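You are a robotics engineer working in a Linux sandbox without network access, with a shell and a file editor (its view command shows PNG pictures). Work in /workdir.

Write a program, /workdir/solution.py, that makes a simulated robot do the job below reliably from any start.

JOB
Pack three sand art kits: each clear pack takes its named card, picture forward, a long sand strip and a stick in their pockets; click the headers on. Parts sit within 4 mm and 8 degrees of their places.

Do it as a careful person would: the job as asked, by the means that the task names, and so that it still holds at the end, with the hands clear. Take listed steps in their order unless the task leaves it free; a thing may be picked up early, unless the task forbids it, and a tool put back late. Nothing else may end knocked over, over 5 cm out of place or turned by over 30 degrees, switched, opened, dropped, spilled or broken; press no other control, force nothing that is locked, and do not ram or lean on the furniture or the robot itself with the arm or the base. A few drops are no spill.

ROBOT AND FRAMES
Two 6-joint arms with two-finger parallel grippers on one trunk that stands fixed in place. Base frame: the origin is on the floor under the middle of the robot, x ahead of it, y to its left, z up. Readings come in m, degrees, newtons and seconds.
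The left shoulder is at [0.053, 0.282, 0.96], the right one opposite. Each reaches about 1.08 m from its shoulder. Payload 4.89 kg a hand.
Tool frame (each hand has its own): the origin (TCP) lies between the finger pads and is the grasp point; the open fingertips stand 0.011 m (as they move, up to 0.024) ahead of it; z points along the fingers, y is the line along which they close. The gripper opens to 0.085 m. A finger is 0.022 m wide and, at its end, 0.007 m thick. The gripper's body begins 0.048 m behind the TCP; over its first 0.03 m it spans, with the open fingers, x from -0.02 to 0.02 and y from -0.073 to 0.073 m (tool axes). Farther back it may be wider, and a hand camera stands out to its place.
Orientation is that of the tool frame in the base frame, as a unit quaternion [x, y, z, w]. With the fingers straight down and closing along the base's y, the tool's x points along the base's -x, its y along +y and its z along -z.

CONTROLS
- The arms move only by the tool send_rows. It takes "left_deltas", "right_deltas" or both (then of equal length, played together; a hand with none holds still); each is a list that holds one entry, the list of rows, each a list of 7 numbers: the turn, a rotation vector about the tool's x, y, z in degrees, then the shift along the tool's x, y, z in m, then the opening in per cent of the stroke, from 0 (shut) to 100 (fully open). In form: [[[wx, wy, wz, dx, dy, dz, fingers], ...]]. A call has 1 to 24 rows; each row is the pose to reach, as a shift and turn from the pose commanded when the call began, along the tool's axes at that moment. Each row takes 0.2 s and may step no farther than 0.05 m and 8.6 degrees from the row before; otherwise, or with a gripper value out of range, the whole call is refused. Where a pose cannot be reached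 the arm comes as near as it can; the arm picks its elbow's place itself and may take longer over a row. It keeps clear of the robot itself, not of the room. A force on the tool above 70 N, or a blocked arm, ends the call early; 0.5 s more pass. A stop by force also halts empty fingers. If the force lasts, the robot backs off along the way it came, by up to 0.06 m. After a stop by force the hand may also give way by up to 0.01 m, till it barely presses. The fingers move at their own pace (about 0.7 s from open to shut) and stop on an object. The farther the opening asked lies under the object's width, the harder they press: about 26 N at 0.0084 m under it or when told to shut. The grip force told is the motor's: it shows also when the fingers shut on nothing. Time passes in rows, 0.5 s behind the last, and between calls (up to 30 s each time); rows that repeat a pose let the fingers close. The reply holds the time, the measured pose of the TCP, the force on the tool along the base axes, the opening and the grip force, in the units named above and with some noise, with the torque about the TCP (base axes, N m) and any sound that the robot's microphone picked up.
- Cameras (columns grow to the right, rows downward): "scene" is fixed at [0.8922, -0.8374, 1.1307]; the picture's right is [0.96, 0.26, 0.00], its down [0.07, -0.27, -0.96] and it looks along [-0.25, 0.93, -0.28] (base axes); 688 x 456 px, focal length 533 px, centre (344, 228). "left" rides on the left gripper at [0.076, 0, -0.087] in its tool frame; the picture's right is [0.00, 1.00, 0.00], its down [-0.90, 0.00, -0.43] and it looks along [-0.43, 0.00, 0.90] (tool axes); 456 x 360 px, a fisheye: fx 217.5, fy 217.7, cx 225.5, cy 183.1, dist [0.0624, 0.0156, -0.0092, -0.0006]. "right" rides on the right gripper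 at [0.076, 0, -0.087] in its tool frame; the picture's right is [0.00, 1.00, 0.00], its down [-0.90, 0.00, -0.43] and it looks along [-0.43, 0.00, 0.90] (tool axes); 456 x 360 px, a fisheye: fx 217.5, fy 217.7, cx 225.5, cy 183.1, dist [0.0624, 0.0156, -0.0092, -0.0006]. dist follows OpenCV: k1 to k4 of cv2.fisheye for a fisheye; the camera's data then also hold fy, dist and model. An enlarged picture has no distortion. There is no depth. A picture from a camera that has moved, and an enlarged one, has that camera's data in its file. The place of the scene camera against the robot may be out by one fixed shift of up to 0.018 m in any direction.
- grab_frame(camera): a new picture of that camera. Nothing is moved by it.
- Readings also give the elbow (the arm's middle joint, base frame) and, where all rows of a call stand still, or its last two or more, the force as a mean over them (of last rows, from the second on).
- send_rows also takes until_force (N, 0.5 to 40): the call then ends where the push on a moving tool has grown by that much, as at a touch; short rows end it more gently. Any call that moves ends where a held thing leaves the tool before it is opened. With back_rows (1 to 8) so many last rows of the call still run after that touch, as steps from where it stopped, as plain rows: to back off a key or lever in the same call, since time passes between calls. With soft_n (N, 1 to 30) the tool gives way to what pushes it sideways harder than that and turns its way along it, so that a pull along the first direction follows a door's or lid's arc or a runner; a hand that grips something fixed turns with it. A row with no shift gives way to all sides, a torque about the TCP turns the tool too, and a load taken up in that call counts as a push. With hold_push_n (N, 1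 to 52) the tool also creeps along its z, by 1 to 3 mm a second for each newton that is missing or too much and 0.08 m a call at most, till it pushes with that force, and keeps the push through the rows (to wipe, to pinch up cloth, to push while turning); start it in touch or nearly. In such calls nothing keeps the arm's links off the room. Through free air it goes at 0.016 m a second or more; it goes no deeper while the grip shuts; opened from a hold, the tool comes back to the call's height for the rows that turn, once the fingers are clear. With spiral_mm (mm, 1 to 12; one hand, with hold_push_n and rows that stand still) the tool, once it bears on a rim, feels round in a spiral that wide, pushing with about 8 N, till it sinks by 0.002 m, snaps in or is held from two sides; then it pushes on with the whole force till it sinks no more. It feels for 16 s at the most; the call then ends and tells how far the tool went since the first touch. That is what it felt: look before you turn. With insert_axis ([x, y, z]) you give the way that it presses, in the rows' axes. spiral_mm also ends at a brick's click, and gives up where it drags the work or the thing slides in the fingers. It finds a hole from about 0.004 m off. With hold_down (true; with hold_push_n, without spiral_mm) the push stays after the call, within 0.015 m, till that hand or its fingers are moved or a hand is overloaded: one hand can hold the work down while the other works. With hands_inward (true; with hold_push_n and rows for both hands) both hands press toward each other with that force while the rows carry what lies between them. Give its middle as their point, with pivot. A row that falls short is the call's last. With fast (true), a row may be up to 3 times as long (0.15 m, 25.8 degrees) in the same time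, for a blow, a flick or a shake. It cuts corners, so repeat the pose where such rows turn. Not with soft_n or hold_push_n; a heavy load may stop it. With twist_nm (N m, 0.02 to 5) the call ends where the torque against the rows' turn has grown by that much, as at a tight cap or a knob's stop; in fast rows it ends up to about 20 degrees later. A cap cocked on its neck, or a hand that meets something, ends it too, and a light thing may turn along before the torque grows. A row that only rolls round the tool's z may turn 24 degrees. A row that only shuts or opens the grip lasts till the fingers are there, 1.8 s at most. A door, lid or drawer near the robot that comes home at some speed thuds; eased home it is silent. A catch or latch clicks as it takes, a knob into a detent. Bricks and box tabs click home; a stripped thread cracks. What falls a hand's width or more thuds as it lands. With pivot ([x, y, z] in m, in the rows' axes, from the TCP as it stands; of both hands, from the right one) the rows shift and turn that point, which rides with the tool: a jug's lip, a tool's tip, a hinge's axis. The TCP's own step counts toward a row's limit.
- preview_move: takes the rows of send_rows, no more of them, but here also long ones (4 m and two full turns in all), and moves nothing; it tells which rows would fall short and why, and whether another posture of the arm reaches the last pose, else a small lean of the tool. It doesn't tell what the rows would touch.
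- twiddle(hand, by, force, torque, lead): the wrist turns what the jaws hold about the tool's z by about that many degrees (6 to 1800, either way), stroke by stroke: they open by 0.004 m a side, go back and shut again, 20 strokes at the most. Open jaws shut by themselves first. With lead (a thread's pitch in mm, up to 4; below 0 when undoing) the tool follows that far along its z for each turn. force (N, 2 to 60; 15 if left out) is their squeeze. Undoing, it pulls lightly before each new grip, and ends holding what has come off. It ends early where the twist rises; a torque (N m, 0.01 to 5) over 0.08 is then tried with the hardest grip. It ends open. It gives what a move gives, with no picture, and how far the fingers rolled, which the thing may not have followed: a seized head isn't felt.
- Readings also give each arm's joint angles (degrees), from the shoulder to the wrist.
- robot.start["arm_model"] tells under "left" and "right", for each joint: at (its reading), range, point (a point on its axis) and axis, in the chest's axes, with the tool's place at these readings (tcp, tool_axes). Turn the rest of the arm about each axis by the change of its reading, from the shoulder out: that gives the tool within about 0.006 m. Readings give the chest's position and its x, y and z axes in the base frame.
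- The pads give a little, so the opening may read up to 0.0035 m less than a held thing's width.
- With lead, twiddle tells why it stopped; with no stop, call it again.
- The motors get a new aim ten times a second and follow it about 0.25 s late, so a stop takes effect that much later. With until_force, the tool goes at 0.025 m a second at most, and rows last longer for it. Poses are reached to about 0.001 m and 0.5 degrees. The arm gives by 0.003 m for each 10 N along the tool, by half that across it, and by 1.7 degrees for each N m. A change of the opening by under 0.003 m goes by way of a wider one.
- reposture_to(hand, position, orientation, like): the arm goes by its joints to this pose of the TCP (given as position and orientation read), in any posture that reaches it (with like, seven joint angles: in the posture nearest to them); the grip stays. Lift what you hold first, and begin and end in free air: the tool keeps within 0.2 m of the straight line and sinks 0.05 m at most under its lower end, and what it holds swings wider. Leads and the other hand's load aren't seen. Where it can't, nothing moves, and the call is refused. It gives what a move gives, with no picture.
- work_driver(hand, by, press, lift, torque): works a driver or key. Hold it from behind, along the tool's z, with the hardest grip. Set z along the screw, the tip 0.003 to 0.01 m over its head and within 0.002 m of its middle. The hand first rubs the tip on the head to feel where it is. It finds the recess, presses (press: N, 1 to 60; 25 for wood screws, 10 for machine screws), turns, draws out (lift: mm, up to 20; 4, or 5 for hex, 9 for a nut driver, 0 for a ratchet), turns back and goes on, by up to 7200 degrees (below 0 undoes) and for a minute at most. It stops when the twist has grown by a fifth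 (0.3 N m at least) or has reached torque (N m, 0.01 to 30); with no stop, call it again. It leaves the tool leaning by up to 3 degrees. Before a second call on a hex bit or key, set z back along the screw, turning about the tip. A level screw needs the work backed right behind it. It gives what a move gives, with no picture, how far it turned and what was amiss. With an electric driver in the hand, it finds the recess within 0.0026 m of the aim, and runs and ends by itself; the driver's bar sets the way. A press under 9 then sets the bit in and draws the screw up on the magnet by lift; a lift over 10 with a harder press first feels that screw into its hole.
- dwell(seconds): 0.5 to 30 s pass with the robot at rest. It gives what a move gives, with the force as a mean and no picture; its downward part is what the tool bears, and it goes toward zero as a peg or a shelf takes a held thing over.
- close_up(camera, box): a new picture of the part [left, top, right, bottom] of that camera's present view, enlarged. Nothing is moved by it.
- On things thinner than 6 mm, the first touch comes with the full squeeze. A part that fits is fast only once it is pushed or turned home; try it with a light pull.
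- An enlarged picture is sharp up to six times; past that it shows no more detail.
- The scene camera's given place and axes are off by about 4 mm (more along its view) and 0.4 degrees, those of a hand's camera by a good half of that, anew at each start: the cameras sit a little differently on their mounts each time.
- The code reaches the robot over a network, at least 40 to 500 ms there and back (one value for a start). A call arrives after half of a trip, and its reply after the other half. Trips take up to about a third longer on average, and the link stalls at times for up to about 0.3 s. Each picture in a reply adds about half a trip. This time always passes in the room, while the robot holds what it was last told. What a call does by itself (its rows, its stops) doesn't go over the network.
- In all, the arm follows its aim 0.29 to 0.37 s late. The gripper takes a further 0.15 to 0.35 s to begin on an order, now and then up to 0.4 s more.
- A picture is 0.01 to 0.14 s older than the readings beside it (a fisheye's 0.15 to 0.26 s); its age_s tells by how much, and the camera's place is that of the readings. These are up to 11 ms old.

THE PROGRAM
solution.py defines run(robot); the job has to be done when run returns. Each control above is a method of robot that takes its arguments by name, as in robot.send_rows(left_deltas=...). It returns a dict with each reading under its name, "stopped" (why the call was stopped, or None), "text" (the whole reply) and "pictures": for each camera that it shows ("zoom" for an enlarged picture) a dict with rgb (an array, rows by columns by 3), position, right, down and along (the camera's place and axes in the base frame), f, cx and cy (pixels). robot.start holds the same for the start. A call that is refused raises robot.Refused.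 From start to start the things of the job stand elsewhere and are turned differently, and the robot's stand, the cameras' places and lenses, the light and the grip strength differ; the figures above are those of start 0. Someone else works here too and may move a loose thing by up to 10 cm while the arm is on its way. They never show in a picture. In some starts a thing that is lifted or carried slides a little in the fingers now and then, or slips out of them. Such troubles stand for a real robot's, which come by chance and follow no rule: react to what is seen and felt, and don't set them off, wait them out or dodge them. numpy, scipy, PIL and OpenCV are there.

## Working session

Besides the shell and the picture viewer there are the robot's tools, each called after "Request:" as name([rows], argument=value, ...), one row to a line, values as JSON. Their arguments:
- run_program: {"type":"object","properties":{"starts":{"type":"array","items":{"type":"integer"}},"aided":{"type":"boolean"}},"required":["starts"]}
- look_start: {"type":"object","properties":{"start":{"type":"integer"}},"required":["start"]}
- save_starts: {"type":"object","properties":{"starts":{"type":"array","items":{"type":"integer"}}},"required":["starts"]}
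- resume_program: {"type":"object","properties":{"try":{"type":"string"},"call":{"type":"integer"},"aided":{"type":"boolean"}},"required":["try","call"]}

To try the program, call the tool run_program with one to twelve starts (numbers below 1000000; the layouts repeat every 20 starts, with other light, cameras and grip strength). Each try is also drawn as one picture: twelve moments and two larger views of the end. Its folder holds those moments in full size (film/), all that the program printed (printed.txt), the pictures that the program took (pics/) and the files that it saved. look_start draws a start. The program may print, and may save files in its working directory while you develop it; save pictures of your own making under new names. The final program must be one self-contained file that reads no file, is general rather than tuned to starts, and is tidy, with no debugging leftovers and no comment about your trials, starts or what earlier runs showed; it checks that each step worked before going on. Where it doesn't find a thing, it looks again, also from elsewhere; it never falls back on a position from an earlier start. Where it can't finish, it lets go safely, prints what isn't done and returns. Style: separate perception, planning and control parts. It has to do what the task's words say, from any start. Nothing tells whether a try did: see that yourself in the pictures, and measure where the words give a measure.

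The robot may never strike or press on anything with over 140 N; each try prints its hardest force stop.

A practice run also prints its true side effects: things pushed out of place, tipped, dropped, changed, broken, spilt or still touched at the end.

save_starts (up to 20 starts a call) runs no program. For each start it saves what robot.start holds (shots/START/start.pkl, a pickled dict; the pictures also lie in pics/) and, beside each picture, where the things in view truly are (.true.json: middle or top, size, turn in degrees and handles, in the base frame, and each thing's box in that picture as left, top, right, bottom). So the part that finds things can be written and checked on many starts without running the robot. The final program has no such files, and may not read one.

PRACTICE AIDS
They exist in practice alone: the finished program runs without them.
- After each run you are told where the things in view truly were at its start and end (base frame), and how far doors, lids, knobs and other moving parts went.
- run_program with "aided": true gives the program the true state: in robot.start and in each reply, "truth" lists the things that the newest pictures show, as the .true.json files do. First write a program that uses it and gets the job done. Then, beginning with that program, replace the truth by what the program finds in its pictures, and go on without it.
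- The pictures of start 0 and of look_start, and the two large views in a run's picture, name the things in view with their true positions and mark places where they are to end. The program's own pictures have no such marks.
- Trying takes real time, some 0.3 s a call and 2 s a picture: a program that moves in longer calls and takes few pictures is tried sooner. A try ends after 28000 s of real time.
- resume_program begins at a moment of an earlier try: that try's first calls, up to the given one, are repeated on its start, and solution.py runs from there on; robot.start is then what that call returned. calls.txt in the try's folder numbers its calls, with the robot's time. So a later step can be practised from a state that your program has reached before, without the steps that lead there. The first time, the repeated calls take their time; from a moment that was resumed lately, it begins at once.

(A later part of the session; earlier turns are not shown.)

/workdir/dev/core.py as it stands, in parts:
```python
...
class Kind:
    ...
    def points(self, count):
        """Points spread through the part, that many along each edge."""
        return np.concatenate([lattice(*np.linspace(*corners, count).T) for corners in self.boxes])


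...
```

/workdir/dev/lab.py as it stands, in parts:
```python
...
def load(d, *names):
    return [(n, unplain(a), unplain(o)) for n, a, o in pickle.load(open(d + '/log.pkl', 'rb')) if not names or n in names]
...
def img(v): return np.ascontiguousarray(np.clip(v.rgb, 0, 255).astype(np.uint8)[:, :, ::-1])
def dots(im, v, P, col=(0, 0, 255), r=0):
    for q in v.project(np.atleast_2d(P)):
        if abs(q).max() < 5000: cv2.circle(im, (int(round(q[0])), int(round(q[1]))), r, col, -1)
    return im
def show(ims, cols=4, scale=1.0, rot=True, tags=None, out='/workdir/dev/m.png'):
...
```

Request:
run_program(starts=[700,702,703,704,707,710,713,716,717,718], aided=true)

```text
start 700: the program ran to its end; ended at 2398 s after 983 calls; force stops 0; side effects: none; picture: runs/049_start700/film.png
truly, at the start (base frame, m): fish card middle [0.759, 0.42, 0.824], turned -90.0 degrees; car card middle [0.815, 0.342, 0.824], turned -90.0 degrees; deer card middle [0.703, 0.498, 0.824], turned -90.0 degrees; long sand strip middle [0.702, -0.095, 0.798], turned -90.0 degrees; long bamboo stick middle [0.704, -0.139, 0.809], turned -90.0 degrees; long sand strip middle [0.762, -0.095, 0.798], turned -90.0 degrees; long bamboo stick middle [0.764, -0.139, 0.809], turned -90.0 degrees; long sand strip middle [0.822, -0.095, 0.798], turned -90.0 degrees; long bamboo stick middle [0.824, -0.139, 0.809], turned -90.0 degrees; red header middle [0.881, -0.175, 0.781], turned -116.0 degrees; red header middle [0.893, -0.309, 0.781], turned 95.0 degrees; red header middle [0.756, -0.225, 0.781], turned 57.0 degrees; clear triple pack middle [0.756, 0.115, 0.829], turned -90.0 degrees
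truly, at the end (base frame, m): fish card middle [0.759, 0.212, 0.83], turned -90.0 degrees; car card middle [0.759, 0.115, 0.83], turned -90.0 degrees; deer card middle [0.76, 0.017, 0.83], turned -90.0 degrees; long sand strip middle [0.75, 0.231, 0.855], turned -88.0 degrees; long bamboo stick middle [0.751, 0.184, 0.844], turned -68.0 degrees; long sand strip middle [0.75, 0.133, 0.855], turned -91.0 degrees; long bamboo stick middle [0.764, -0.139, 0.809], turned -90.0 degrees; long sand strip middle [0.722, -0.044, 0.771], turned 59.0 degrees; long bamboo stick middle [0.824, -0.139, 0.809], turned -90.0 degrees; red header middle [0.881, -0.175, 0.781], turned -116.0 degrees; red header middle [0.893, -0.309, 0.781], turned 95.0 degrees; red header middle [0.756, -0.225, 0.781], turned 57.0 degrees; clear triple pack middle [0.755, 0.115, 0.829], turned -90.0 degrees
truly, parts that move: yellow tray right inner wall turns from 90 (shut) to 0 (open) degrees: 0 at the start, 0 to 0 on the way, 0 at the end; top stock drawer slides from 0 (shut) to 475 (open) mm: 0 at the start, 0 to 0 on the way, 0 at the end

start 702: the program ran to its end; ended at 2345 s after 1087 calls; force stops 0; side effects: kit stick on the floor; picture: runs/049_start702/film.png
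truly, at the start (base frame, m): fish card middle [0.709, 0.32, 0.824], turned -90.0 degrees; car card middle [0.765, 0.242, 0.824], turned -90.0 degrees; deer card middle [0.653, 0.398, 0.824], turned -90.0 degrees; long sand strip middle [0.652, -0.195, 0.798], turned -90.0 degrees; long bamboo stick middle [0.654, -0.239, 0.809], turned -90.0 degrees; long sand strip middle [0.712, -0.195, 0.798], turned -90.0 degrees; long bamboo stick middle [0.714, -0.239, 0.809], turned -90.0 degrees; long sand strip middle [0.772, -0.195, 0.798], turned -90.0 degrees; long bamboo stick middle [0.774, -0.239, 0.809], turned -90.0 degrees; red header middle [0.617, -0.085, 0.781], turned -85.0 degrees; red header middle [0.73, -0.403, 0.781], turned -127.0 degrees; red header middle [0.831, -0.314, 0.781], turned -94.0 degrees; clear triple pack middle [0.706, 0.015, 0.829], turned -90.0 degrees
truly, at the end (base frame, m): fish card middle [0.71, 0.111, 0.83], turned -90.0 degrees; car card middle [0.71, 0.014, 0.83], turned -90.0 degrees; deer card middle [0.711, -0.083, 0.83], turned -90.0 degrees; long sand strip middle [0.701, 0.13, 0.855], turned -91.0 degrees; long bamboo stick middle [0.657, -0.224, 0.001], turned -80.0 degrees; long sand strip middle [0.701, 0.033, 0.855], turned 91.0 degrees; long bamboo stick middle [0.702, -0.013, 0.844], turned 113.0 degrees; long sand strip middle [0.701, -0.065, 0.855], turned 89.0 degrees; long bamboo stick middle [0.702, -0.11, 0.844], turned -23.0 degrees; red header middle [0.703, 0.111, 0.905], turned -90.0 degrees; red header middle [0.703, 0.014, 0.905], turned -90.0 degrees; red header middle [0.703, -0.083, 0.905], turned -90.0 degrees; bottle middle [0.72, 0.611, 0.778], turned 180.0 degrees
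truly, parts that move: yellow tray right inner wall turns from 90 (shut) to 0 (open) degrees: 0 at the start, 0 to 0 on the way, 0 at the end; yellow tray right wall top turns from 90 (shut) to 0 (open) degrees: 0 at the start, 0 to 0 on the way, 0 at the end; yellow tray right front ear turns from 90 (shut) to 0 (open) degrees: 0 at the start, 0 to 0 on the way, 0 at the end

start 703: the program ran to its end; ended at 2653 s after 992 calls; force stops 0; side effects: none; picture: runs/049_start703/film.png
truly, at the start (base frame, m): fish card middle [0.659, 0.27, 0.824], turned -90.0 degrees; car card middle [0.715, 0.192, 0.824], turned -90.0 degrees; deer card middle [0.603, 0.348, 0.824], turned -90.0 degrees; long sand strip middle [0.602, -0.245, 0.798], turned -90.0 degrees; long bamboo stick middle [0.604, -0.289, 0.809], turned -90.0 degrees; long sand strip middle [0.662, -0.245, 0.798], turned -90.0 degrees; long bamboo stick middle [0.664, -0.289, 0.809], turned -90.0 degrees; long sand strip middle [0.722, -0.245, 0.798], turned -90.0 degrees; long bamboo stick middle [0.724, -0.289, 0.809], turned -90.0 degrees; red header middle [0.796, -0.26, 0.781], turned 87.0 degrees; red header middle [0.653, -0.442, 0.781], turned 102.0 degrees; red header middle [0.781, -0.374, 0.781], turned 91.0 degrees; clear triple pack middle [0.656, -0.035, 0.829], turned -90.0 degrees; green mat middle [0.898, -0.364, 0.761]; small usb plug middle [0.746, -0.073, 0.763], turned -30.0 degrees
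truly, at the end (base frame, m): fish card middle [0.661, 0.061, 0.83], turned -90.0 degrees; car card middle [0.661, -0.034, 0.83], turned -90.0 degrees; deer card middle [0.661, -0.133, 0.83], turned -90.0 degrees; long sand strip middle [0.653, 0.082, 0.855], turned -89.0 degrees; long bamboo stick middle [0.604, -0.289, 0.809], turned -90.0 degrees; long sand strip middle [0.652, -0.016, 0.855], turned -90.0 degrees; long bamboo stick middle [0.664, -0.289, 0.809], turned -90.0 degrees; long sand strip middle [0.652, -0.114, 0.855], turned -90.0 degrees; long bamboo stick middle [0.724, -0.289, 0.809], turned -90.0 degrees; red header middle [0.796, -0.26, 0.781], turned 87.0 degrees; red header middle [0.653, -0.442, 0.781], turned 102.0 degrees; red header middle [0.781, -0.374, 0.781], turned 91.0 degrees; bottle middle [0.67, 0.561, 0.778], turned 180.0 degrees; bottle middle [0.76, 0.551, 0.778], turned -90.0 degrees
truly, parts that move: yellow tray right inner wall turns from 90 (shut) to 0 (open) degrees: 0 at the start, 0 to 0 on the way, 0 at the end; yellow tray right front ear turns from 90 (shut) to 0 (open) degrees: 0 at the start, 0 to 0 on the way, 0 at the end; yellow tray right wall top turns from 90 (shut) to 0 (open) degrees: 0 at the start, 0 to 0 on the way, 0 at the end

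start 704: the program ran to its end; ended at 2537 s after 1223 calls; force stops 0; side effects: none; picture: runs/049_start704/film.png
truly, at the start (base frame, m): fish card middle [0.809, 0.32, 0.824], turned -90.0 degrees; car card middle [0.865, 0.242, 0.824], turned -90.0 degrees; deer card middle [0.753, 0.398, 0.824], turned -90.0 degrees; long sand strip middle [0.752, -0.195, 0.798], turned -90.0 degrees; long bamboo stick middle [0.754, -0.239, 0.809], turned -90.0 degrees; long sand strip middle [0.812, -0.195, 0.798], turned -90.0 degrees; long bamboo stick middle [0.814, -0.239, 0.809], turned -90.0 degrees; long sand strip middle [0.872, -0.195, 0.798], turned -90.0 degrees; long bamboo stick middle [0.874, -0.239, 0.809], turned -90.0 degrees; red header middle [0.851, -0.415, 0.781], turned 3.0 degrees; red header middle [0.943, -0.106, 0.781], turned -18.0 degrees; red header middle [0.873, -0.298, 0.781], turned -137.0 degrees; clear triple pack middle [0.806, 0.015, 0.829], turned -90.0 degrees
truly, at the end (base frame, m): fish card middle [0.81, 0.112, 0.83], turned -90.0 degrees; car card middle [0.809, 0.015, 0.83], turned -90.0 degrees; deer card middle [0.81, -0.083, 0.83], turned -90.0 degrees; long sand strip middle [0.801, 0.133, 0.855], turned -90.0 degrees; long sand strip middle [0.801, 0.035, 0.855], turned -90.0 degrees; long bamboo stick middle [0.801, -0.013, 0.844], turned -157.0 degrees; long sand strip middle [0.8, -0.064, 0.855], turned 90.0 degrees; long bamboo stick middle [0.801, -0.11, 0.844], turned -68.0 degrees; red header middle [0.802, 0.112, 0.905], turned 90.0 degrees; red header middle [0.802, -0.082, 0.905], turned -90.0 degrees; red header middle [0.802, 0.015, 0.905], turned -90.0 degrees

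start 707: the program ran to its end; ended at 2862 s after 1198 calls; force stops 0; side effects: kit card deer on the floor; picture: runs/049_start707/film.png
truly, at the start (base frame, m): fish card middle [0.809, 0.37, 0.824], turned -90.0 degrees; car card middle [0.865, 0.292, 0.824], turned -90.0 degrees; deer card middle [0.753, 0.448, 0.824], turned -90.0 degrees; long sand strip middle [0.752, -0.145, 0.798], turned -90.0 degrees; long bamboo stick middle [0.754, -0.189, 0.809], turned -90.0 degrees; long sand strip middle [0.812, -0.145, 0.798], turned -90.0 degrees; long bamboo stick middle [0.814, -0.189, 0.809], turned -90.0 degrees; long sand strip middle [0.872, -0.145, 0.798], turned -90.0 degrees; long bamboo stick middle [0.874, -0.189, 0.809], turned -90.0 degrees; red header middle [0.727, -0.031, 0.781], turned 120.0 degrees; red header middle [0.803, -0.428, 0.781], turned -66.0 degrees; red header middle [0.909, -0.305, 0.781], turned 120.0 degrees; clear triple pack middle [0.806, 0.065, 0.829], turned -90.0 degrees
truly, at the end (base frame, m): fish card middle [0.778, 0.133, 0.793], turned 180.0 degrees; car card middle [0.933, 0.385, 0.763], turned -80.0 degrees; deer card middle [0.634, 0.896, 0.001], turned -40.0 degrees; long sand strip middle [0.804, 0.181, 0.855], turned 93.0 degrees; long bamboo stick middle [0.804, 0.136, 0.844], turned -121.0 degrees; long sand strip middle [0.759, -0.097, 0.769], turned -118.0 degrees; long bamboo stick middle [0.804, 0.036, 0.844], turned -157.0 degrees; long sand strip middle [0.804, -0.013, 0.855], turned -90.0 degrees; long bamboo stick middle [0.754, -0.062, 0.761], turned -154.0 degrees; red header middle [0.714, -0.039, 0.781], turned 114.0 degrees; red header middle [0.803, -0.428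, 0.781], turned -66.0 degrees; red header middle [0.909, -0.305, 0.781], turned 120.0 degrees
truly, parts that move: yellow tray right inner wall turns from 90 (shut) to 0 (open) degrees: 0 at the start, 0 to 0 on the way, 0 at the end; yellow tray right wall top turns from 90 (shut) to 0 (open) degrees: 0 at the start, 0 to 0 on the way, 0 at the end; yellow tray right front ear turns from 90 (shut) to 0 (open) degrees: 0 at the start, 0 to 0 on the way, 0 at the end

start 710: the program ran to its end; ended at 2506 s after 1082 calls; force stops 0; side effects: kit strip on the floor; picture: runs/049_start710/film.png
truly, at the start (base frame, m): fish card middle [0.709, 0.37, 0.824], turned -90.0 degrees; car card middle [0.765, 0.292, 0.824], turned -90.0 degrees; deer card middle [0.653, 0.448, 0.824], turned -90.0 degrees; long sand strip middle [0.652, -0.145, 0.798], turned -90.0 degrees; long bamboo stick middle [0.654, -0.189, 0.809], turned -90.0 degrees; long sand strip middle [0.712, -0.145, 0.798], turned -90.0 degrees; long bamboo stick middle [0.714, -0.189, 0.809], turned -90.0 degrees; long sand strip middle [0.772, -0.145, 0.798], turned -90.0 degrees; long bamboo stick middle [0.774, -0.189, 0.809], turned -90.0 degrees; red header middle [0.725, -0.325, 0.781], turned 55.0 degrees; red header middle [0.828, -0.218, 0.781], turned 76.0 degrees; red header middle [0.825, -0.06, 0.781], turned -4.0 degrees; clear triple pack middle [0.706, 0.065, 0.829], turned -90.0 degrees
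truly, at the end (base frame, m): fish card middle [0.765, 0.269, 0.782], turned -160.0 degrees; car card middle [0.712, 0.064, 0.83], turned -90.0 degrees; deer card middle [0.712, -0.032, 0.83], turned -90.0 degrees; long sand strip middle [0.232, 0.027, 0.003], turned 129.0 degrees; long bamboo stick middle [0.707, 0.136, 0.844], turned -23.0 degrees; long sand strip middle [0.704, 0.083, 0.855], turned -89.0 degrees; long bamboo stick middle [0.704, 0.038, 0.844], turned 23.0 degrees; long sand strip middle [0.705, -0.014, 0.855], turned 88.0 degrees; long bamboo stick middle [0.774, -0.189, 0.809], turned -90.0 degrees; red header middle [0.725, -0.325, 0.781], turned 55.0 degrees; red header middle [0.828, -0.218, 0.781], turned 76.0 degrees; red header middle [0.825, -0.06, 0.781], turned -4.0 degrees; bottle middle [0.72, 0.661, 0.778], turned 180.0 degrees
truly, parts that move: yellow tray right inner wall turns from 90 (shut) to 0 (open) degrees: 0 at the start, 0 to 0 on the way, 0 at the end; yellow tray right wall top turns from 90 (shut) to 0 (open) degrees: 0 at the start, 0 to 0 on the way, 0 at the end; yellow tray right front ear turns from 90 (shut) to 0 (open) degrees: 0 at the start, 0 to 0 on the way, 0 at the end

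start 713: the program ran to its end; ended at 2797 s after 1117 calls; force stops 0; side effects: kit stick on the floor; picture: runs/049_start713/film.png
truly, at the start (base frame, m): fish card middle [0.759, 0.22, 0.824], turned -90.0 degrees; car card middle [0.815, 0.142, 0.824], turned -90.0 degrees; deer card middle [0.703, 0.298, 0.824], turned -90.0 degrees; long sand strip middle [0.702, -0.295, 0.798], turned -90.0 degrees; long bamboo stick middle [0.704, -0.339, 0.809], turned -90.0 degrees; long sand strip middle [0.762, -0.295, 0.798], turned -90.0 degrees; long bamboo stick middle [0.764, -0.339, 0.809], turned -90.0 degrees; long sand strip middle [0.822, -0.295, 0.798], turned -90.0 degrees; long bamboo stick middle [0.824, -0.339, 0.809], turned -90.0 degrees; red header middle [0.695, -0.432, 0.781], turned -89.0 degrees; red header middle [0.763, -0.432, 0.781], turned -87.0 degrees; red header middle [0.848, -0.474, 0.781], turned 66.0 degrees; clear triple pack middle [0.756, -0.085, 0.829], turned -90.0 degrees
truly, at the end (base frame, m): fish card middle [0.761, 0.013, 0.83], turned -89.0 degrees; car card middle [0.76, -0.085, 0.83], turned -90.0 degrees; deer card middle [0.76, -0.182, 0.83], turned -90.0 degrees; long sand strip middle [0.751, 0.031, 0.855], turned -90.0 degrees; long bamboo stick middle [0.226, -0.34, 0.001], turned -73.0 degrees; long sand strip middle [0.751, -0.066, 0.855], turned -90.0 degrees; long bamboo stick middle [0.752, -0.112, 0.844], turned 115.0 degrees; long sand strip middle [0.751, -0.164, 0.855], turned -90.0 degrees; long bamboo stick middle [0.871, -0.309, 0.761], turned 2.0 degrees; red header middle [0.695, -0.432, 0.781], turned -89.0 degrees; red header middle [0.763, -0.432, 0.781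], turned -87.0 degrees; red header middle [0.848, -0.474, 0.781], turned 66.0 degrees; bottle middle [0.77, 0.511, 0.778], turned 180.0 degrees; bottle middle [0.86, 0.501, 0.778], turned -90.0 degrees
truly, parts that move: yellow tray right inner wall turns from 90 (shut) to 0 (open) degrees: 0 at the start, 0 to 0 on the way, 0 at the end; yellow tray right wall top turns from 90 (shut) to 0 (open) degrees: 0 at the start, 0 to 0 on the way, 0 at the end

start 716: the program ran to its end; ended at 2338 s after 1011 calls; force stops 0; side effects: none; picture: runs/049_start716/film.png
truly, at the start (base frame, m): fish card middle [0.859, 0.32, 0.824], turned -90.0 degrees; car card middle [0.915, 0.242, 0.824], turned -90.0 degrees; deer card middle [0.803, 0.398, 0.824], turned -90.0 degrees; long sand strip middle [0.802, -0.195, 0.798], turned -90.0 degrees; long bamboo stick middle [0.804, -0.239, 0.809], turned -90.0 degrees; long sand strip middle [0.862, -0.195, 0.798], turned -90.0 degrees; long bamboo stick middle [0.864, -0.239, 0.809], turned -90.0 degrees; long sand strip middle [0.922, -0.195, 0.798], turned -90.0 degrees; long bamboo stick middle [0.924, -0.239, 0.809], turned -90.0 degrees; red header middle [0.922, -0.412, 0.781], turned 95.0 degrees; red header middle [0.849, -0.407, 0.781], turned -87.0 degrees; red header middle [0.791, -0.369, 0.781], turned -108.0 degrees
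truly, at the end (base frame, m): fish card middle [0.862, 0.111, 0.83], turned -90.0 degrees; car card middle [0.863, 0.015, 0.83], turned -90.0 degrees; deer card middle [0.862, -0.082, 0.83], turned -90.0 degrees; long sand strip middle [0.854, 0.131, 0.855], turned -90.0 degrees; long bamboo stick middle [0.855, 0.084, 0.844], turned -77.0 degrees; long sand strip middle [0.915, -0.152, 0.763], turned -76.0 degrees; long bamboo stick middle [0.912, -0.133, 0.765], turned -73.0 degrees; long sand strip middle [0.855, -0.063, 0.855], turned 90.0 degrees; long bamboo stick middle [0.856, -0.108, 0.844], turned -23.0 degrees; red header middle [0.922, -0.412, 0.781], turned 95.0 degrees; red header middle [0.849, -0.407, 0.781], turned -87.0 degrees; red header middle [0.791, -0.369, 0.781], turned -108.0 degrees
truly, parts that move: yellow tray right front ear turns from 90 (shut) to 0 (open) degrees: 0 at the start, 0 to 0 on the way, 0 at the end; yellow tray right inner wall turns from 90 (shut) to 0 (open) degrees: 0 at the start, 0 to 0 on the way, 0 at the end

start 717: the program ran to its end; ended at 2376 s after 978 calls; force stops 0; side effects: none; picture: runs/049_start717/film.png
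truly, at the start (base frame, m): fish card middle [0.709, 0.42, 0.824], turned -90.0 degrees; car card middle [0.765, 0.342, 0.824], turned -90.0 degrees; deer card middle [0.653, 0.498, 0.824], turned -90.0 degrees; long sand strip middle [0.652, -0.095, 0.798], turned -90.0 degrees; long bamboo stick middle [0.654, -0.139, 0.809], turned -90.0 degrees; long sand strip middle [0.712, -0.095, 0.798], turned -90.0 degrees; long bamboo stick middle [0.714, -0.139, 0.809], turned -90.0 degrees; long sand strip middle [0.772, -0.095, 0.798], turned -90.0 degrees; long bamboo stick middle [0.774, -0.139, 0.809], turned -90.0 degrees; red header middle [0.819, -0.229, 0.781], turned 58.0 degrees; red header middle [0.803, 0.001, 0.781], turned 123.0 degrees; red header middle [0.696, -0.342, 0.781], turned -33.0 degrees; clear triple pack middle [0.706, 0.115, 0.829], turned -90.0 degrees
truly, at the end (base frame, m): fish card middle [0.709, 0.212, 0.83], turned -90.0 degrees; car card middle [0.859, 0.314, 0.765], turned -92.0 degrees; deer card middle [0.709, 0.018, 0.83], turned -90.0 degrees; long sand strip middle [0.7, 0.231, 0.855], turned -89.0 degrees; long bamboo stick middle [0.701, 0.186, 0.844], turned 157.0 degrees; long sand strip middle [0.7, 0.135, 0.855], turned -90.0 degrees; long bamboo stick middle [0.701, 0.089, 0.844], turned -23.0 degrees; long sand strip middle [0.701, 0.037, 0.855], turned -91.0 degrees; long bamboo stick middle [0.701, -0.009, 0.844], turned 66.0 degrees; red header middle [0.819, -0.229, 0.781], turned 58.0 degrees; red header middle [0.803, 0.001, 0.781], turned 123.0 degrees; red header middle [0.696, -0.342, 0.781], turned -33.0 degrees; clear triple pack middle [0.705, 0.115, 0.829], turned -90.0 degrees
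truly, parts that move: yellow tray right inner wall turns from 90 (shut) to 0 (open) degrees: 0 at the start, 0 to 0 on the way, 0 at the end

start 718: the program ran to its end; ended at 2493 s after 974 calls; force stops 0; side effects: none; picture: runs/049_start718/film.png
truly, at the start (base frame, m): fish card middle [0.809, 0.37, 0.824], turned -90.0 degrees; car card middle [0.865, 0.292, 0.824], turned -90.0 degrees; deer card middle [0.753, 0.448, 0.824], turned -90.0 degrees; long sand strip middle [0.752, -0.145, 0.798], turned -90.0 degrees; long bamboo stick middle [0.754, -0.189, 0.809], turned -90.0 degrees; long sand strip middle [0.812, -0.145, 0.798], turned -90.0 degrees; long bamboo stick middle [0.814, -0.189, 0.809], turned -90.0 degrees; long sand strip middle [0.872, -0.145, 0.798], turned -90.0 degrees; long bamboo stick middle [0.874, -0.189, 0.809], turned -90.0 degrees; red header middle [0.794, -0.315, 0.781], turned -57.0 degrees; red header middle [0.805, -0.106, 0.781], turned 179.0 degrees; red header middle [0.92, -0.348, 0.781], turned 113.0 degrees; clear triple pack middle [0.806, 0.065, 0.829], turned -90.0 degrees
truly, at the end (base frame, m): fish card middle [0.812, 0.163, 0.83], turned -90.0 degrees; car card middle [0.812, 0.064, 0.83], turned -90.0 degrees; deer card middle [0.812, -0.031, 0.83], turned -90.0 degrees; long sand strip middle [0.804, 0.181, 0.855], turned 90.0 degrees; long bamboo stick middle [0.806, 0.134, 0.844], turned -112.0 degrees; long sand strip middle [0.804, 0.084, 0.855], turned -90.0 degrees; long bamboo stick middle [0.804, 0.038, 0.844], turned 113.0 degrees; long sand strip middle [0.804, -0.011, 0.855], turned 90.0 degrees; red header middle [0.807, 0.162, 0.905], turned 90.0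 degrees; red header middle [0.806, -0.106, 0.781], turned 177.0 degrees; red header middle [0.92, -0.348, 0.781], turned 113.0 degrees
truly, parts that move: yellow tray right inner wall turns from 90 (shut) to 0 (open) degrees: 0 at the start, 0 to 0 on the way, 0 at the end
```

```bash
cd /workdir/dev; ./rep3.sh 049 2>/dev/null | sed -E 's/ HO ok RECOVERED/ OK/; s/  drop //' | cut -c1-300
```

```text
700 
card0 -> [-101,143,-25] y-90 t90 S[-102,143,-26] Pl6 id0 OK 
card1 -> [-62,96,-12] y0 t90 S[-63,97,-13] PN wipe S[-68,124,-26] Pl29 id1 OK 
card2 -> [-25,-106,32] y-88 t13 S[-25,-106,31] Pl17 id2 short OK 
strip0 -> [-78,-50,-23] y-90 t90 S[-77,-49,-24] Pl0 OK 
strip1 -> [-45,-19,-15] y82 t90 SNone S[-46,-17,-14] Pl11 OK 
strip2 -> [-33,-159,-15] y50 t90 S[-32,-160,-14] Pr49 miss S[-32,-160,-14] S[-32,-161,-14] Pr49 miss S[-32,-161,-14] Pr49 miss S[-32,-160,-14] wipe S[-32,-161,-14] Pr49 miss LOST -> [-33,-159,-15] y59 t90 
stick0 -> [-41,-259,33] y-82 t20 SNone S[-41,-260,34] ok RECOVERED 
702 
card0 -> [5,296,-4] y-139 t90 -> [68,228,38] y-90 t5 S[4,295,-7] Pl14 id0 OK 
card1 -> [-51,218,-20] y-172 t90 S[-52,217,-23] Pl9 short id1 OK 
card2 -> [-24,131,32] y-91 t12 SNone S[-25,130,29] Pl17 id2 OK 
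strip0 -> [-54,-209,12] y-90 t0 STANDING ok RECOVERED 
strip1 -> [5,-209,12] y-90 t5 S[5,-211,11] ok RECOVERED 
strip2 -> [45,-199,1] y149 t90 S[43,-200,0] Pr2 OK 
stick0 -> [-48,-238,-785] y-80 t90 
stick1 -> [-23,-121,17] y-95 t19 S[-24,-122,13] Pr13 OK 
stick2 -> [-50,-89,-25] y-30 t90 S[-50,-89,-26] Pr15 miss S[-50,-88,-26] wipe S[-64,-80,-26] PN wipe S[-69,-79,-26] PN wipe S[-71,-76,-26] PN wipe S[-54,-98,-26] Pr20 OK 
header0 -> [-49,-138,-5] y-94 t0 STANDING ok RECOVERED 
header1 -> [-52,2,-5] y-91 t0 STANDING ok RECOVERED 
header2 -> [127,-327,-5] y-94 t0 STANDING ok RECOVERED 
703 
card0 -> [-23,93,31] y-89 t16 S[-24,93,30] Pl16 id0 HO pushed ns SNone SNone LOST 
card1 -> [-22,-9,32] y-90 t11 SNone S[-22,-9,30] Pr18 id1 OK 
card2 -> [8,96,44] y-90 t0 -> [8,1,44] y-90 t0 -> [-61,-4,-12] y0 t90 S[-62,-3,-14] PN S[-62,-3,-14] PN wipe S[-67,50,-27] PN wipe S[-67,113,-27] PN wipe S[-67,124,-27] Pl29 id2 OK 
strip0 -> [-85,132,-23] y-65 t90 S[-87,132,-25] Pl1 OK 
strip1 -> [-64,-132,-23] y-91 t90 S[-67,-132,-25] Pr0 OK 
strip2 -> [-77,-131,-23] y-96 t90 S[-77,-131,-25] Pr0 OK 
704 
card0 -> [-25,86,30] y-87 t17 S[-25,86,31] Pl16 id0 HO short ok RECOVERED 
card1 -> [-25,-2,30] y-90 t16 S[-25,-2,31] Pl16 id1 OK 
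card2 -> [7,96,43] y-90 t1 -> [-23,-17,30] y-89 t14 STANDING S[-22,-17,31] Pr17 id2 OK 
strip0 -> [-110,-167,-24] y118 t90 S[-111,-167,-24] Pr1 OK 
strip1 -> [-83,-50,-24] y-94 t90 S[-82,-50,-24] Pr0 OK 
strip2 -> [57,-214,22] y-88 t19 S[59,-213,22] ok RECOVERED 
stick0 -> [-82,-106,-26] y107 t90 S[-82,-106,-26] Pr10 OK 
stick1 -> [-41,-162,-25] y-122 t90 S[-42,-160,-27] Pr10 OK 
stick2 -> [14,-195,-2] y-143 t90 S[15,-195,-2] Pr18 OK -> [22,-486,-6] y7 t0 STANDING 
header0 S[30,-488,-5] ok RECOVERED 
header1 -> [-55,-66,-6] y-90 t0 STANDING ok RECOVERED 
ns header2 -> [203,-122,-19] y-123 t108 S[202,-122,-18] PN wipe SNone S[223,-163,-18] Pr41 HO short putback short S[69,-95,-6] short S[71,-96,-6] ok RECOVERED 
707 
card0 -> [-29,68,6] y180 t90 SNone SNone LOST 
card1 -> [130,227,-24] y-90 t93 S[129,228,-23] Pl6 short nh S[131,224,-23] Pl10 short nh S[130,228,-23] wipe S[134,242,-23] Pl5 short nh S[132,249,-23] Pl10 short nh S[133,246,-20] wipe LOST -> [127,319,-24] y-80 t93 
card2 -> [-172,831,-786] y-40 t90 
strip0 -> [-61,137,-24] y-14 t90 S[-62,136,-23] PN wipe S[-91,137,-25] Pl2 OK 
strip1 -> [-44,-155,-9] y-151 t60 S[-43,-155,-11] PN wipe S[-44,-156,-11] PN wipe S[-42,-161,-3] Pr37 miss S[-43,-158,0] Pr29 nh miss S[-46,-157,1] wipe S[-52,-164,-5] PN wipe LOST -> [-48,-161,-18] y-120 t80 
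strip2 -> [-57,-177,-3] y135 t78 S[-58,-178,-2] Pr15 OK 
stick0 -> [-56,-252,22] y-129 t1 STANDING ok RECOVERED 
stick1 -> [-74,-17,-26] y-11 t90 S[-73,-17,-25] Pl11 short OK 
stick2 -> [-52,-113,-26] y-156 t90 S[-51,-114,-26] Pr11 miss S[-51,-114,-25] wipe S[-51,-124,-26] Pr11 miss S[-52,-124,-26] Pr19 miss S[-51,-124,-26] wipe S[-54,-125,-25] Pr11 miss LOST -> [-53,-127,-26] y-154 t90 
710 
card0 -> [39,194,10] y-155 t90 SNone S[40,195,10] PN S[41,196,11] PN S[44,198,12] PN wipe S[47,200,13] PN wipe S[44,203,13] PN wipe LOST -> [46,201,12] y-171 t90 
card1 -> [59,203,-5] y-160 t90 -> [-24,126,30] y-90 t16 SNone S[-24,127,30] Pl16 idNone putback S[-28,130,29] Pl19 id1 OK short nh card2 -> [-23,362,-5] y-104 t90 S[-23,363,-4] Pl6 id2 HO ok RECOVERED 
strip0 -> [-474,-37,-784] y129 t90 
strip1 -> [-37,-128,7] y-83 t0 STANDING SNone S[-37,-127,7] Pl53 OK 
strip2 -> [-61,-123,-24] y-16 t90 S[-60,-122,-24] Pr36 miss OK 
stick0 -> [-7,-296,-26] y-76 t90 S[-9,-295,-27] Pr17 OK 
stick1 -> [54,-297,-26] y-111 t90 S[55,-298,-27] Pr17 OK 
713 
card0 -> [75,312,-21] y-88 t90 S[75,312,-21] Pl24 nh miss S[75,315,-21] Pl26 short nh S[74,314,-20] wipe S[74,404,-21] Pl10 short id0 OK 
card1 -> [134,240,-24] y-86 t92 S[135,241,-23] Pl5 short nh S[134,233,-19] Pl6 idNone putback S[133,233,-20] wipe S[137,203,-20] Pl6 short idNone putback S[136,201,-19] Pl10 id1 OK 
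card2 -> [12,258,-5] y-88 t90 S[12,258,-4] Pl6 id2 OK 
strip0 -> [-54,127,-10] y-73 t66 S[-55,126,-11] Pl8 OK 
strip1 -> [34,-195,0] y-41 t90 S[35,-195,0] Pr1 OK 
strip2 -> [67,-210,11] y-90 t5 STANDING short ok RECOVERED 
stick0 -> [-531,-254,-786] y-73 t90 
stick1 -> [-24,-8,11] y-92 t34 SNone S[-24,-10,12] Pr8 OK 
stick2 -> [114,-224,-26] y2 t90 S[115,-224,-27] PN wipe S[116,-226,-28] PN wipe S[116,-224,-27] PN wipe S[116,-226,-27] PN wipe S[115,-224,-27] PN wipe S[115,-225,-27] PN wipe LOST 
716 
card0 -> [37,274,43] y-91 t35 S[36,275,44] Pl10 id0 OK 
card1 -> [-24,99,30] y-89 t15 S[-24,100,31] Pl16 id1 OK 
card2 -> [3,225,-14] y-169 t100 S[3,225,-12] Pl5 short id2 OK 
strip0 -> [-57,-211,11] y-90 t4 STANDING ok RECOVERED 
strip1 -> [27,-173,-24] y-90 t90 S[26,-172,-21] PN wipe S[44,-172,-22] PN S[46,-173,-23] PN S[44,-172,-21] PN S[44,-173,-22] PN S[46,-173,-23] PN noslide LOST -> [44,-173,-24] y-90 t90 
strip2 -> [-65,-158,-24] y-92 t90 S[-66,-158,-24] PN wipe S[-64,-139,-24] Pr9 OK 
stick0 -> [-24,71,15] y-88 t23 S[-24,72,15] Pr11 OK 
stick1 -> [49,-155,-22] y102 t95 S[48,-155,-21] PN wipe S[49,-155,-22] PN wipe S[46,-155,-21] PN wipe S[47,-155,-21] PN wipe S[45,-155,-20] PN wipe short S[54,-149,-22] PN wipe LOST -> [55,-149,-22] y-73 t95 
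stick2 -> [-7,-146,0] y-113 t90 S[-7,-145,0] Pl25 OK 
717 
card0 -> [10,309,37] y-90 t5 STANDING ok RECOVERED 
card1 -> [132,220,-24] y-91 t93 S[132,220,-24] Pl5 short nh S[132,225,-20] Pl10 short nh S[132,216,-24] wipe S[132,185,-24] Pl6 short nh S[130,180,-23] Pl9 short nh S[133,183,-20] wipe LOST -> [152,199,-22] y-92 t86 
card2 -> [-16,204,-10] y-57 t90 S[-16,204,-10] Pl21 short nh S[-16,206,-10] Pl28 short nh S[-17,206,-10] wipe S[-22,207,-21] Pl15 short nh S[-23,207,-21] Pl7 id2 OK 
strip0 -> [-54,-210,11] y-90 t0 STANDING ok RECOVERED 
strip1 -> [-55,-124,-11] y-90 t64 S[-54,-124,-10] Pr8 OK 
strip2 -> [158,-202,-22] y133 t93 S[160,-201,-23] Pr14 OK 
stick0 -> [-29,-292,-26] y89 t90 S[-29,-292,-26] Pr17 OK 
stick1 -> [-46,-59,-26] y-177 t90 S[-46,-59,-24] PN wipe S[-61,-60,-25] PN wipe S[-92,-57,-26] Pl12 OK 
stick2 -> [49,-169,-26] y-70 t90 S[52,-168,-26] Pr32 OK 
718 
card0 -> [-26,131,30] y-90 t17 S[-26,131,30] Pl16 id0 OK 
card1 -> [7,98,43] y-90 t1 -> [-17,213,-21] y-90 t90 S[-17,213,-21] Pl22 id1 OK 
card2 -> [-42,196,-9] y-157 t78 S[-42,196,-8] Pl8 id2 OK 
strip0 -> [-42,-246,0] y40 t90 S[-43,-244,1] Pr1 OK 
strip1 -> [-99,-38,-24] y-83 t90 S[-101,-39,-24] Pl0 OK 
strip2 -> [-62,-149,-24] y-56 t90 S[-61,-148,-24] Pr35 miss OK 
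stick0 -> [-72,-99,-26] y-53 t90 S[-72,-99,-25] Pr10 OK 
stick1 -> [-26,-9,0] y152 t90 S[-27,-8,1] PN wipe S[-44,-7,-24] PN wipe S[-54,-4,-25] PN wipe S[-86,-7,-26] Pl12 OK 
stick2 -> [62,-291,-26] y80 t90 S[62,-291,-25] Pr13 OK 
header0 -> [-56,-410,-19] y-57 t108 S[-56,-410,-18] Pr7 OK 
```

```bash
cd /workdir/dev; cat > seg.sh <<'E'
#!/bin/bash
# seg.sh RUNDIR "kind idx" [lines]
sed -E 's/ +/ /g; s/\[ /[/g; s/; the commanded.*//; s/stopped in row ([0-9]+) \((left|right) hand\): the force on the tool changed by as much as was asked/touch r\1/; s/; the co.*//' /workdir/runs/$1/said.txt | awk -v k="AFTER DROP $2" 'index($0,k){f=1} f{print} f&&/RESULT.*(LOST|recovered)/{exit}' | grep -v -E "sink|grip |choose|strays|survey|TRUTH" | cut -c1-150 | head -${3:-22}
E
chmod +x seg.sh; ./seg.sh 049_start703 "card 0"; echo; ./seg.sh 049_start707 "card 1" 18; echo; ./seg.sh 049_start717 "card 2" 16; echo; ./seg.sh 049_start713 "stick 2" 14; grep "survey header" ../runs/049_start713/said.txt | tail -1; echo; ./seg.sh 049_start707 "stick 2" 16; echo;  ./seg.sh 049_start700 "strip 2" 12
```

```text
71 AFTER DROP card 0 [-30, 135, 251]
138 SEARCH card [-24, 93, 30] [1.2 15.8 0. ]
138 PINCH PLAN left 16 77.0 [622.7 57.8 822.8 -180. 54.2 -178.8]
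161 take left True off [0.4 0.2 6.4] 76.9 [-0.3 0.3 -0.1]
183 IDENTIFY 0
197 take right True off [-0.8 0.7 0.5] 1.7 [-0.7 3.8 2.3]
206 HAND OVER True
235 lined (0, 0) [0.6 -0. 3.1 -0. 0.1 0.3] slid [-0.1 -1.2 2.6 -0. 0.1 0. ] pack [2.9 0.1]
263 PUSHED HOME
265 NOT SURE card 0
488 SEARCH card None None
821 SEARCH card None None
821 RESULT card LOST wall 809

566 AFTER DROP card 1 [61, 230, 150]
619 SEARCH card [129, 228, -23] [-179.8 90. 0. ]
619 PINCH PLAN left 6 77.0 [931.6 293.4 773.7 -180. 20. -179.8]
638 ! left [932.4 293.2 773.8] 85.2 touch r21
642 take left True off [-2.6 -0.5 -2.4] 76.6 [-2. -0.1 11.6]
644 ! left [921.3 293.7 794.5] 85.4 stopped in row 7 (left hand): the held thing left the tool
644 short left [921.3 293.7 794.5 179.8 19.8 -179.9] [921.3 293.4 801.9 -180. 20. -179.8]
648 NOT HELD left 77.0 [921.3 293.8 794.3] 73.6
689 SEARCH card [131, 224, -23] [178.4 90. 0. ]
689 PINCH PLAN left 10 77.0 [948.1 289.5 773.9 180. 20. 178.4]
711 ! left [947.4 289.9 774. ] 85.2 touch r21
715 take left True off [-1.5 0.8 -2.6] 76.6 [-3.1 2.4 12.1]
718 ! left [938. 289.9 815.4] 72.9 stopped in row 3 (left hand): the held thing left the tool
718 short left [938. 289.9 815.4 179.9 20.1 178.4] [937.9 289.8 1026.7 180. 20. 178.4]
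722 NOT HELD left 77.0 [937.2 288.8 816.6] 72.9
764 SEARCH card [130, 228, -23] [1.9 90. -0. ]
788 ! left [903.6 229.1 784.1] 0.0 touch r18
792 WIPE left [16.5 28.6 0. ] [919.9 257.6 784.2] [-0.5 -0.9 4.3] lean 5

696 AFTER DROP card 2 [-37, 273, 251]
759 SEARCH card [-16, 204, -10] [-146.6 90. 17.2]
759 PINCH PLAN left 21 74.8 [694.2 321. 778.5 -176.3 -20. -147.9]
773 ! left [695.9 322.5 783.8] 85.3 touch r17
777 take left True off [1. 1.6 -6.3] 74.0 [-2.1 7.3 11.8]
778 ! left [697. 323.1 789.1] 85.0 stopped in row 4 (left hand): the held thing left the tool
778 short left [697. 323.1 789.1 -175.9 -20.2 -148.1] [701.8 328.1 806.6 -176.3 -20. -147.9]
782 NOT HELD left 74.8 [697.2 323.2 789.1] 70.6
835 SEARCH card [-16, 206, -10] [33.3 90. -16.9]
835 PINCH PLAN left 28 74.9 [705.1 330.7 778. -176.3 -20. -147.9]
851 ! left [706.6 331.5 781.2] 85.5 touch r19
856 take left True off [0.1 1.3 -6.7] 74.0 [-2.4 4.3 13.5]
858 short left [712.8 335.6 800.4 -174.9 -20.6 -148.3] [712.7 337.8 806.1 -176.3 -20. -147.9]
861 NOT HELD left 74.9 [712.7 335.6 800.4] 70.8
914 SEARCH card [-17, 206, -10] [33.1 90. -16.8]
930 ! left [773.4 321.9 804.9] 0.0 touch r19

2372 AFTER DROP stick 2 [67, -259, 122]
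2426 SEARCH stick [115, -224, -27] [91.6 90. 0. ]
2426 PINCH PLAN None None None None
2443 ! right [861.4 -253.2 784. ] 0.0 touch r17
2449 WIPE right [46.4 80.6 0. ] [906.8 -173. 784.3] [-1. -2.9 3.9] lean 5
2491 SEARCH stick [116, -226, -28] [-88.8 90. 0. ]
2491 PINCH PLAN None None None None
2508 ! right [862.3 -254.8 784.2] 0.0 touch r18
2514 WIPE right [46.4 80.6 0. ] [908.2 -175. 784.2] [-0.8 -1.5 4.7] lean 5
2560 SEARCH stick [116, -224, -27] [-88.2 90. 0. ]
2560 PINCH PLAN None None None None
2581 ! right [860.7 -253.5 784.1] 0.0 touch r18
2586 WIPE right [46.4 80.6 0. ] [906.5 -173.1 784.2] [-1.4 -2.1 4.2] lean 5
2629 SEARCH stick [116, -226, -27] [91.7 90. 0. ]
2726 survey header 0 {0: [694.0, -434.0, 1.0], 1: [761.0, -434.0, 3.0], 2: [847.0, -477.0, -24.0]}

2378 AFTER DROP stick 2 [56, -242, 223]
2502 SEARCH stick [-51, -114, -26] [113.8 90. 0. ]
2502 PINCH PLAN right 11 3 [746.5 -28.2 781.1 180. 30. 113.8]
2522 ! right [745. -23.6 790.2] 12.3 touch r16
2522 take right False off [-0.4 0.5 -10.3] 12.3 [0.1 0.7 0.8]
2569 SEARCH stick [-51, -114, -25] [-66.3 90. -0. ]
2584 ! right [754.3 -22.8 786.2] 0.0 touch r18
2587 WIPE right [0. -18. 0.] [753.4 -40.9 786.5] [0.3 1.7 1.5] lean 22
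2632 SEARCH stick [-51, -124, -26] [-66.9 90. -0. ]
2632 PINCH PLAN right 11 3 [746.6 -38.7 781.4 180. 30. 113.1]
2656 ! right [746.2 -35.1 789.8] 12.2 touch r16
2656 take right False off [-1.2 1. -9. ] 12.2 [-0.1 -0.6 1.3]
2700 SEARCH stick [-52, -124, -26] [-66.8 90. 0. ]
2700 PINCH PLAN right 19 3 [741.1 -26.6 781.9 180. 30. 113.2]
2719 ! right [739.6 -22.8 789.8] 11.6 touch r16
2719 take right False off [-0.4 0.2 -8.9] 11.6 [-0.1 -1.1 0.8]

1533 AFTER DROP strip 2 [73, -212, 204]
1618 SEARCH strip [-32, -160, -14] [148. 90. -90.]
1618 PINCH PLAN right 49 6 [712.5 -44.8 792.3 163.9 29. 140.1]
1637 ! right [706.6 -44.8 802. ] 19.5 touch r14
1637 take right False off [-0.7 -0.7 -11.3] 19.5 [-1. -0.2 0.8]
1680 SEARCH strip [-32, -160, -14] [148.1 90. -90. ]
1708 ! right [712.8 -42.3 808.8] 0.0 touch r4
1754 SEARCH strip [-32, -161, -14] [147.9 90. -90. ]
1754 PINCH PLAN right 49 6 [712.4 -45.1 792.6 163.9 29. 140. ]
1780 ! right [706.1 -43.1 801.6] 19.9 touch r14
1780 take right False off [1. 0.6 -11.1] 19.9 [-0.5 1. 1. ]
1824 SEARCH strip [-32, -161, -14] [147.8 90. -90. ]
```

```bash
cd /workdir/dev; sed -n '/^def sticks_out/,/^def read_card/p' src/1_perception.py | head -70; cat > t3.py <<'E'
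from lab import *
L=load('/workdir/runs/049_start703','is_in_place')
ims=[]
for n,a,o in L[:3]:
    print(o, a[2].name)
    for v in a[:2]:
        im=img(v); dots(im,v,a[3]@a[2].points(2),r=3); ims.append(im)
show(ims,4,0.6)
E
python3 t3.py
```

```text
def sticks_out(front, kind, seat):
    """Whether the top of a part shows over the rim."""
    over_rim = lattice(0, 0, np.arange(1.5, 4, 0.5) - kind.pocket[2] + 10 * (kind is HEADER))
    return best_line(front, PURPLE if kind is STRIP else kind.colour, seat, over_rim, (0, 1, 0)) > 0.5
False card
False card
True card
```

View /workdir/dev/m.png

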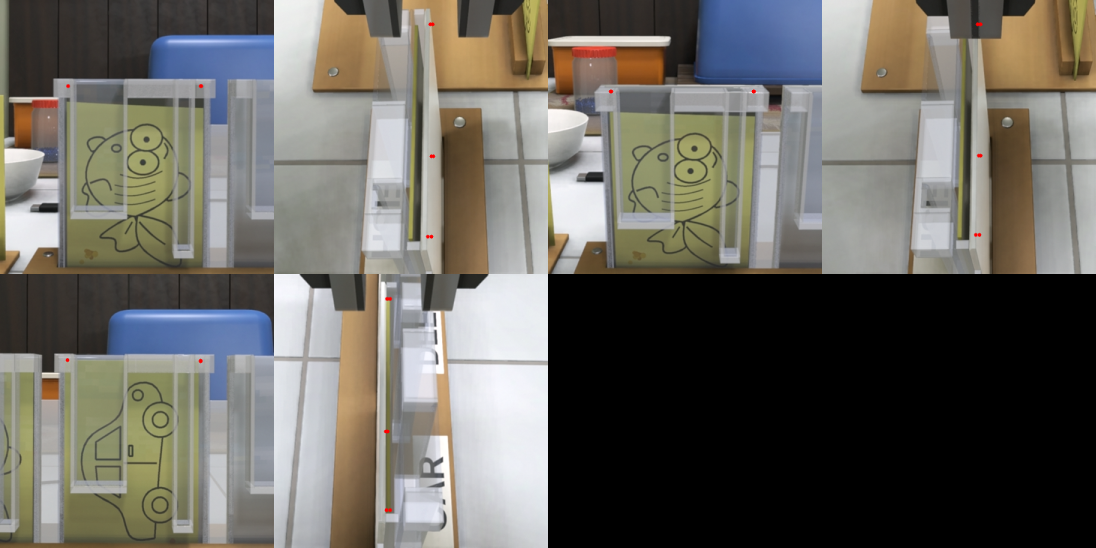

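```bash
cd /workdir/dev; sed -E 's/ +/ /g' ../runs/049_start703/said.txt | awk '$1>=230 && $1<=280' | cut -c1-220; grep lined ../runs/049_start703/said.txt | sed -E 's/.*pack/pack/' | tr '\n' ' '; sed -n '/^def is_in_place/,/^def sticks_out/p' src/1_perception.py; cat > t3.py <<'E'
from lab import *
L=load('/workdir/runs/049_start703','spot_fallen','measure_along','drop')
ims=[];tags=[]
k=[i for i,l in enumerate(L) if l[0]=='measure_along'][0]
for i,(n,a,o) in enumerate(L[k:k+9]):
    v=a[0][1] if n=='spot_fallen' else a[2] if n=='drop' else a[0]
    ims.append(cv2.resize(img(v),(300,300))); tags.append(n)
show(ims[:8],4,0.9,tags=tags)
E
python3 t3.py
```

```text
235 lined (0, 0) [ 0.6 -0. 3.1 -0. 0.1 0.3] slid [-0.1 -1.2 2.6 -0. 0.1 0. ] pack [2.9 0.1]
238 sink 9.0 9.0 [ 0.2 0. -1.4] x 6.0
244 sink 90.5 92.0 [-0.4 0.5 -0.2] x 6.5
253 grip 0.2 [ 0.8 -1.2 0.8]
263 PUSHED HOME
265 NOT SURE card 0
275 survey header 0 {0: [651.0, -443.0, 13.0], 1: [780.0, -375.0, 2.0], 2: [794.0, -261.0, -3.0]}
pack [2.9 0.1] pack [ 3.  -0.1] pack [2.4 0. ] pack [2.6 0.1] pack [ 2.4 -0. ] pack [ 2. -0.] def is_in_place(front, above, kind, seat):
    """Whether a part shows at its place in a pack."""
    if kind is CARD:
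        return best_line(above, PALE_LIME, seat, lattice(0, range(-30, 31, 3), kind.height), (1, 0, 0)) > 0.6
    if kind is STRIP:
        return np.mean([front.share(test, seat @ points).mean() for test, weight, points in kind.probes if weight > 0]) > 0.5
    if kind is STICK:
        return best_line(front, PALE_BAMBOO, seat, lattice(0, 0, range(45, 80, 3)), (0, 1, 0)) > 0.6
    seen, support = fit([front], kind.boxes, seat, (0, 4, 6, 6, 0, 0), kind.colour)
    return support > 0.4 and near(seen, seat, 2.5, 1.5)


def sticks_out(front, kind, seat):
```

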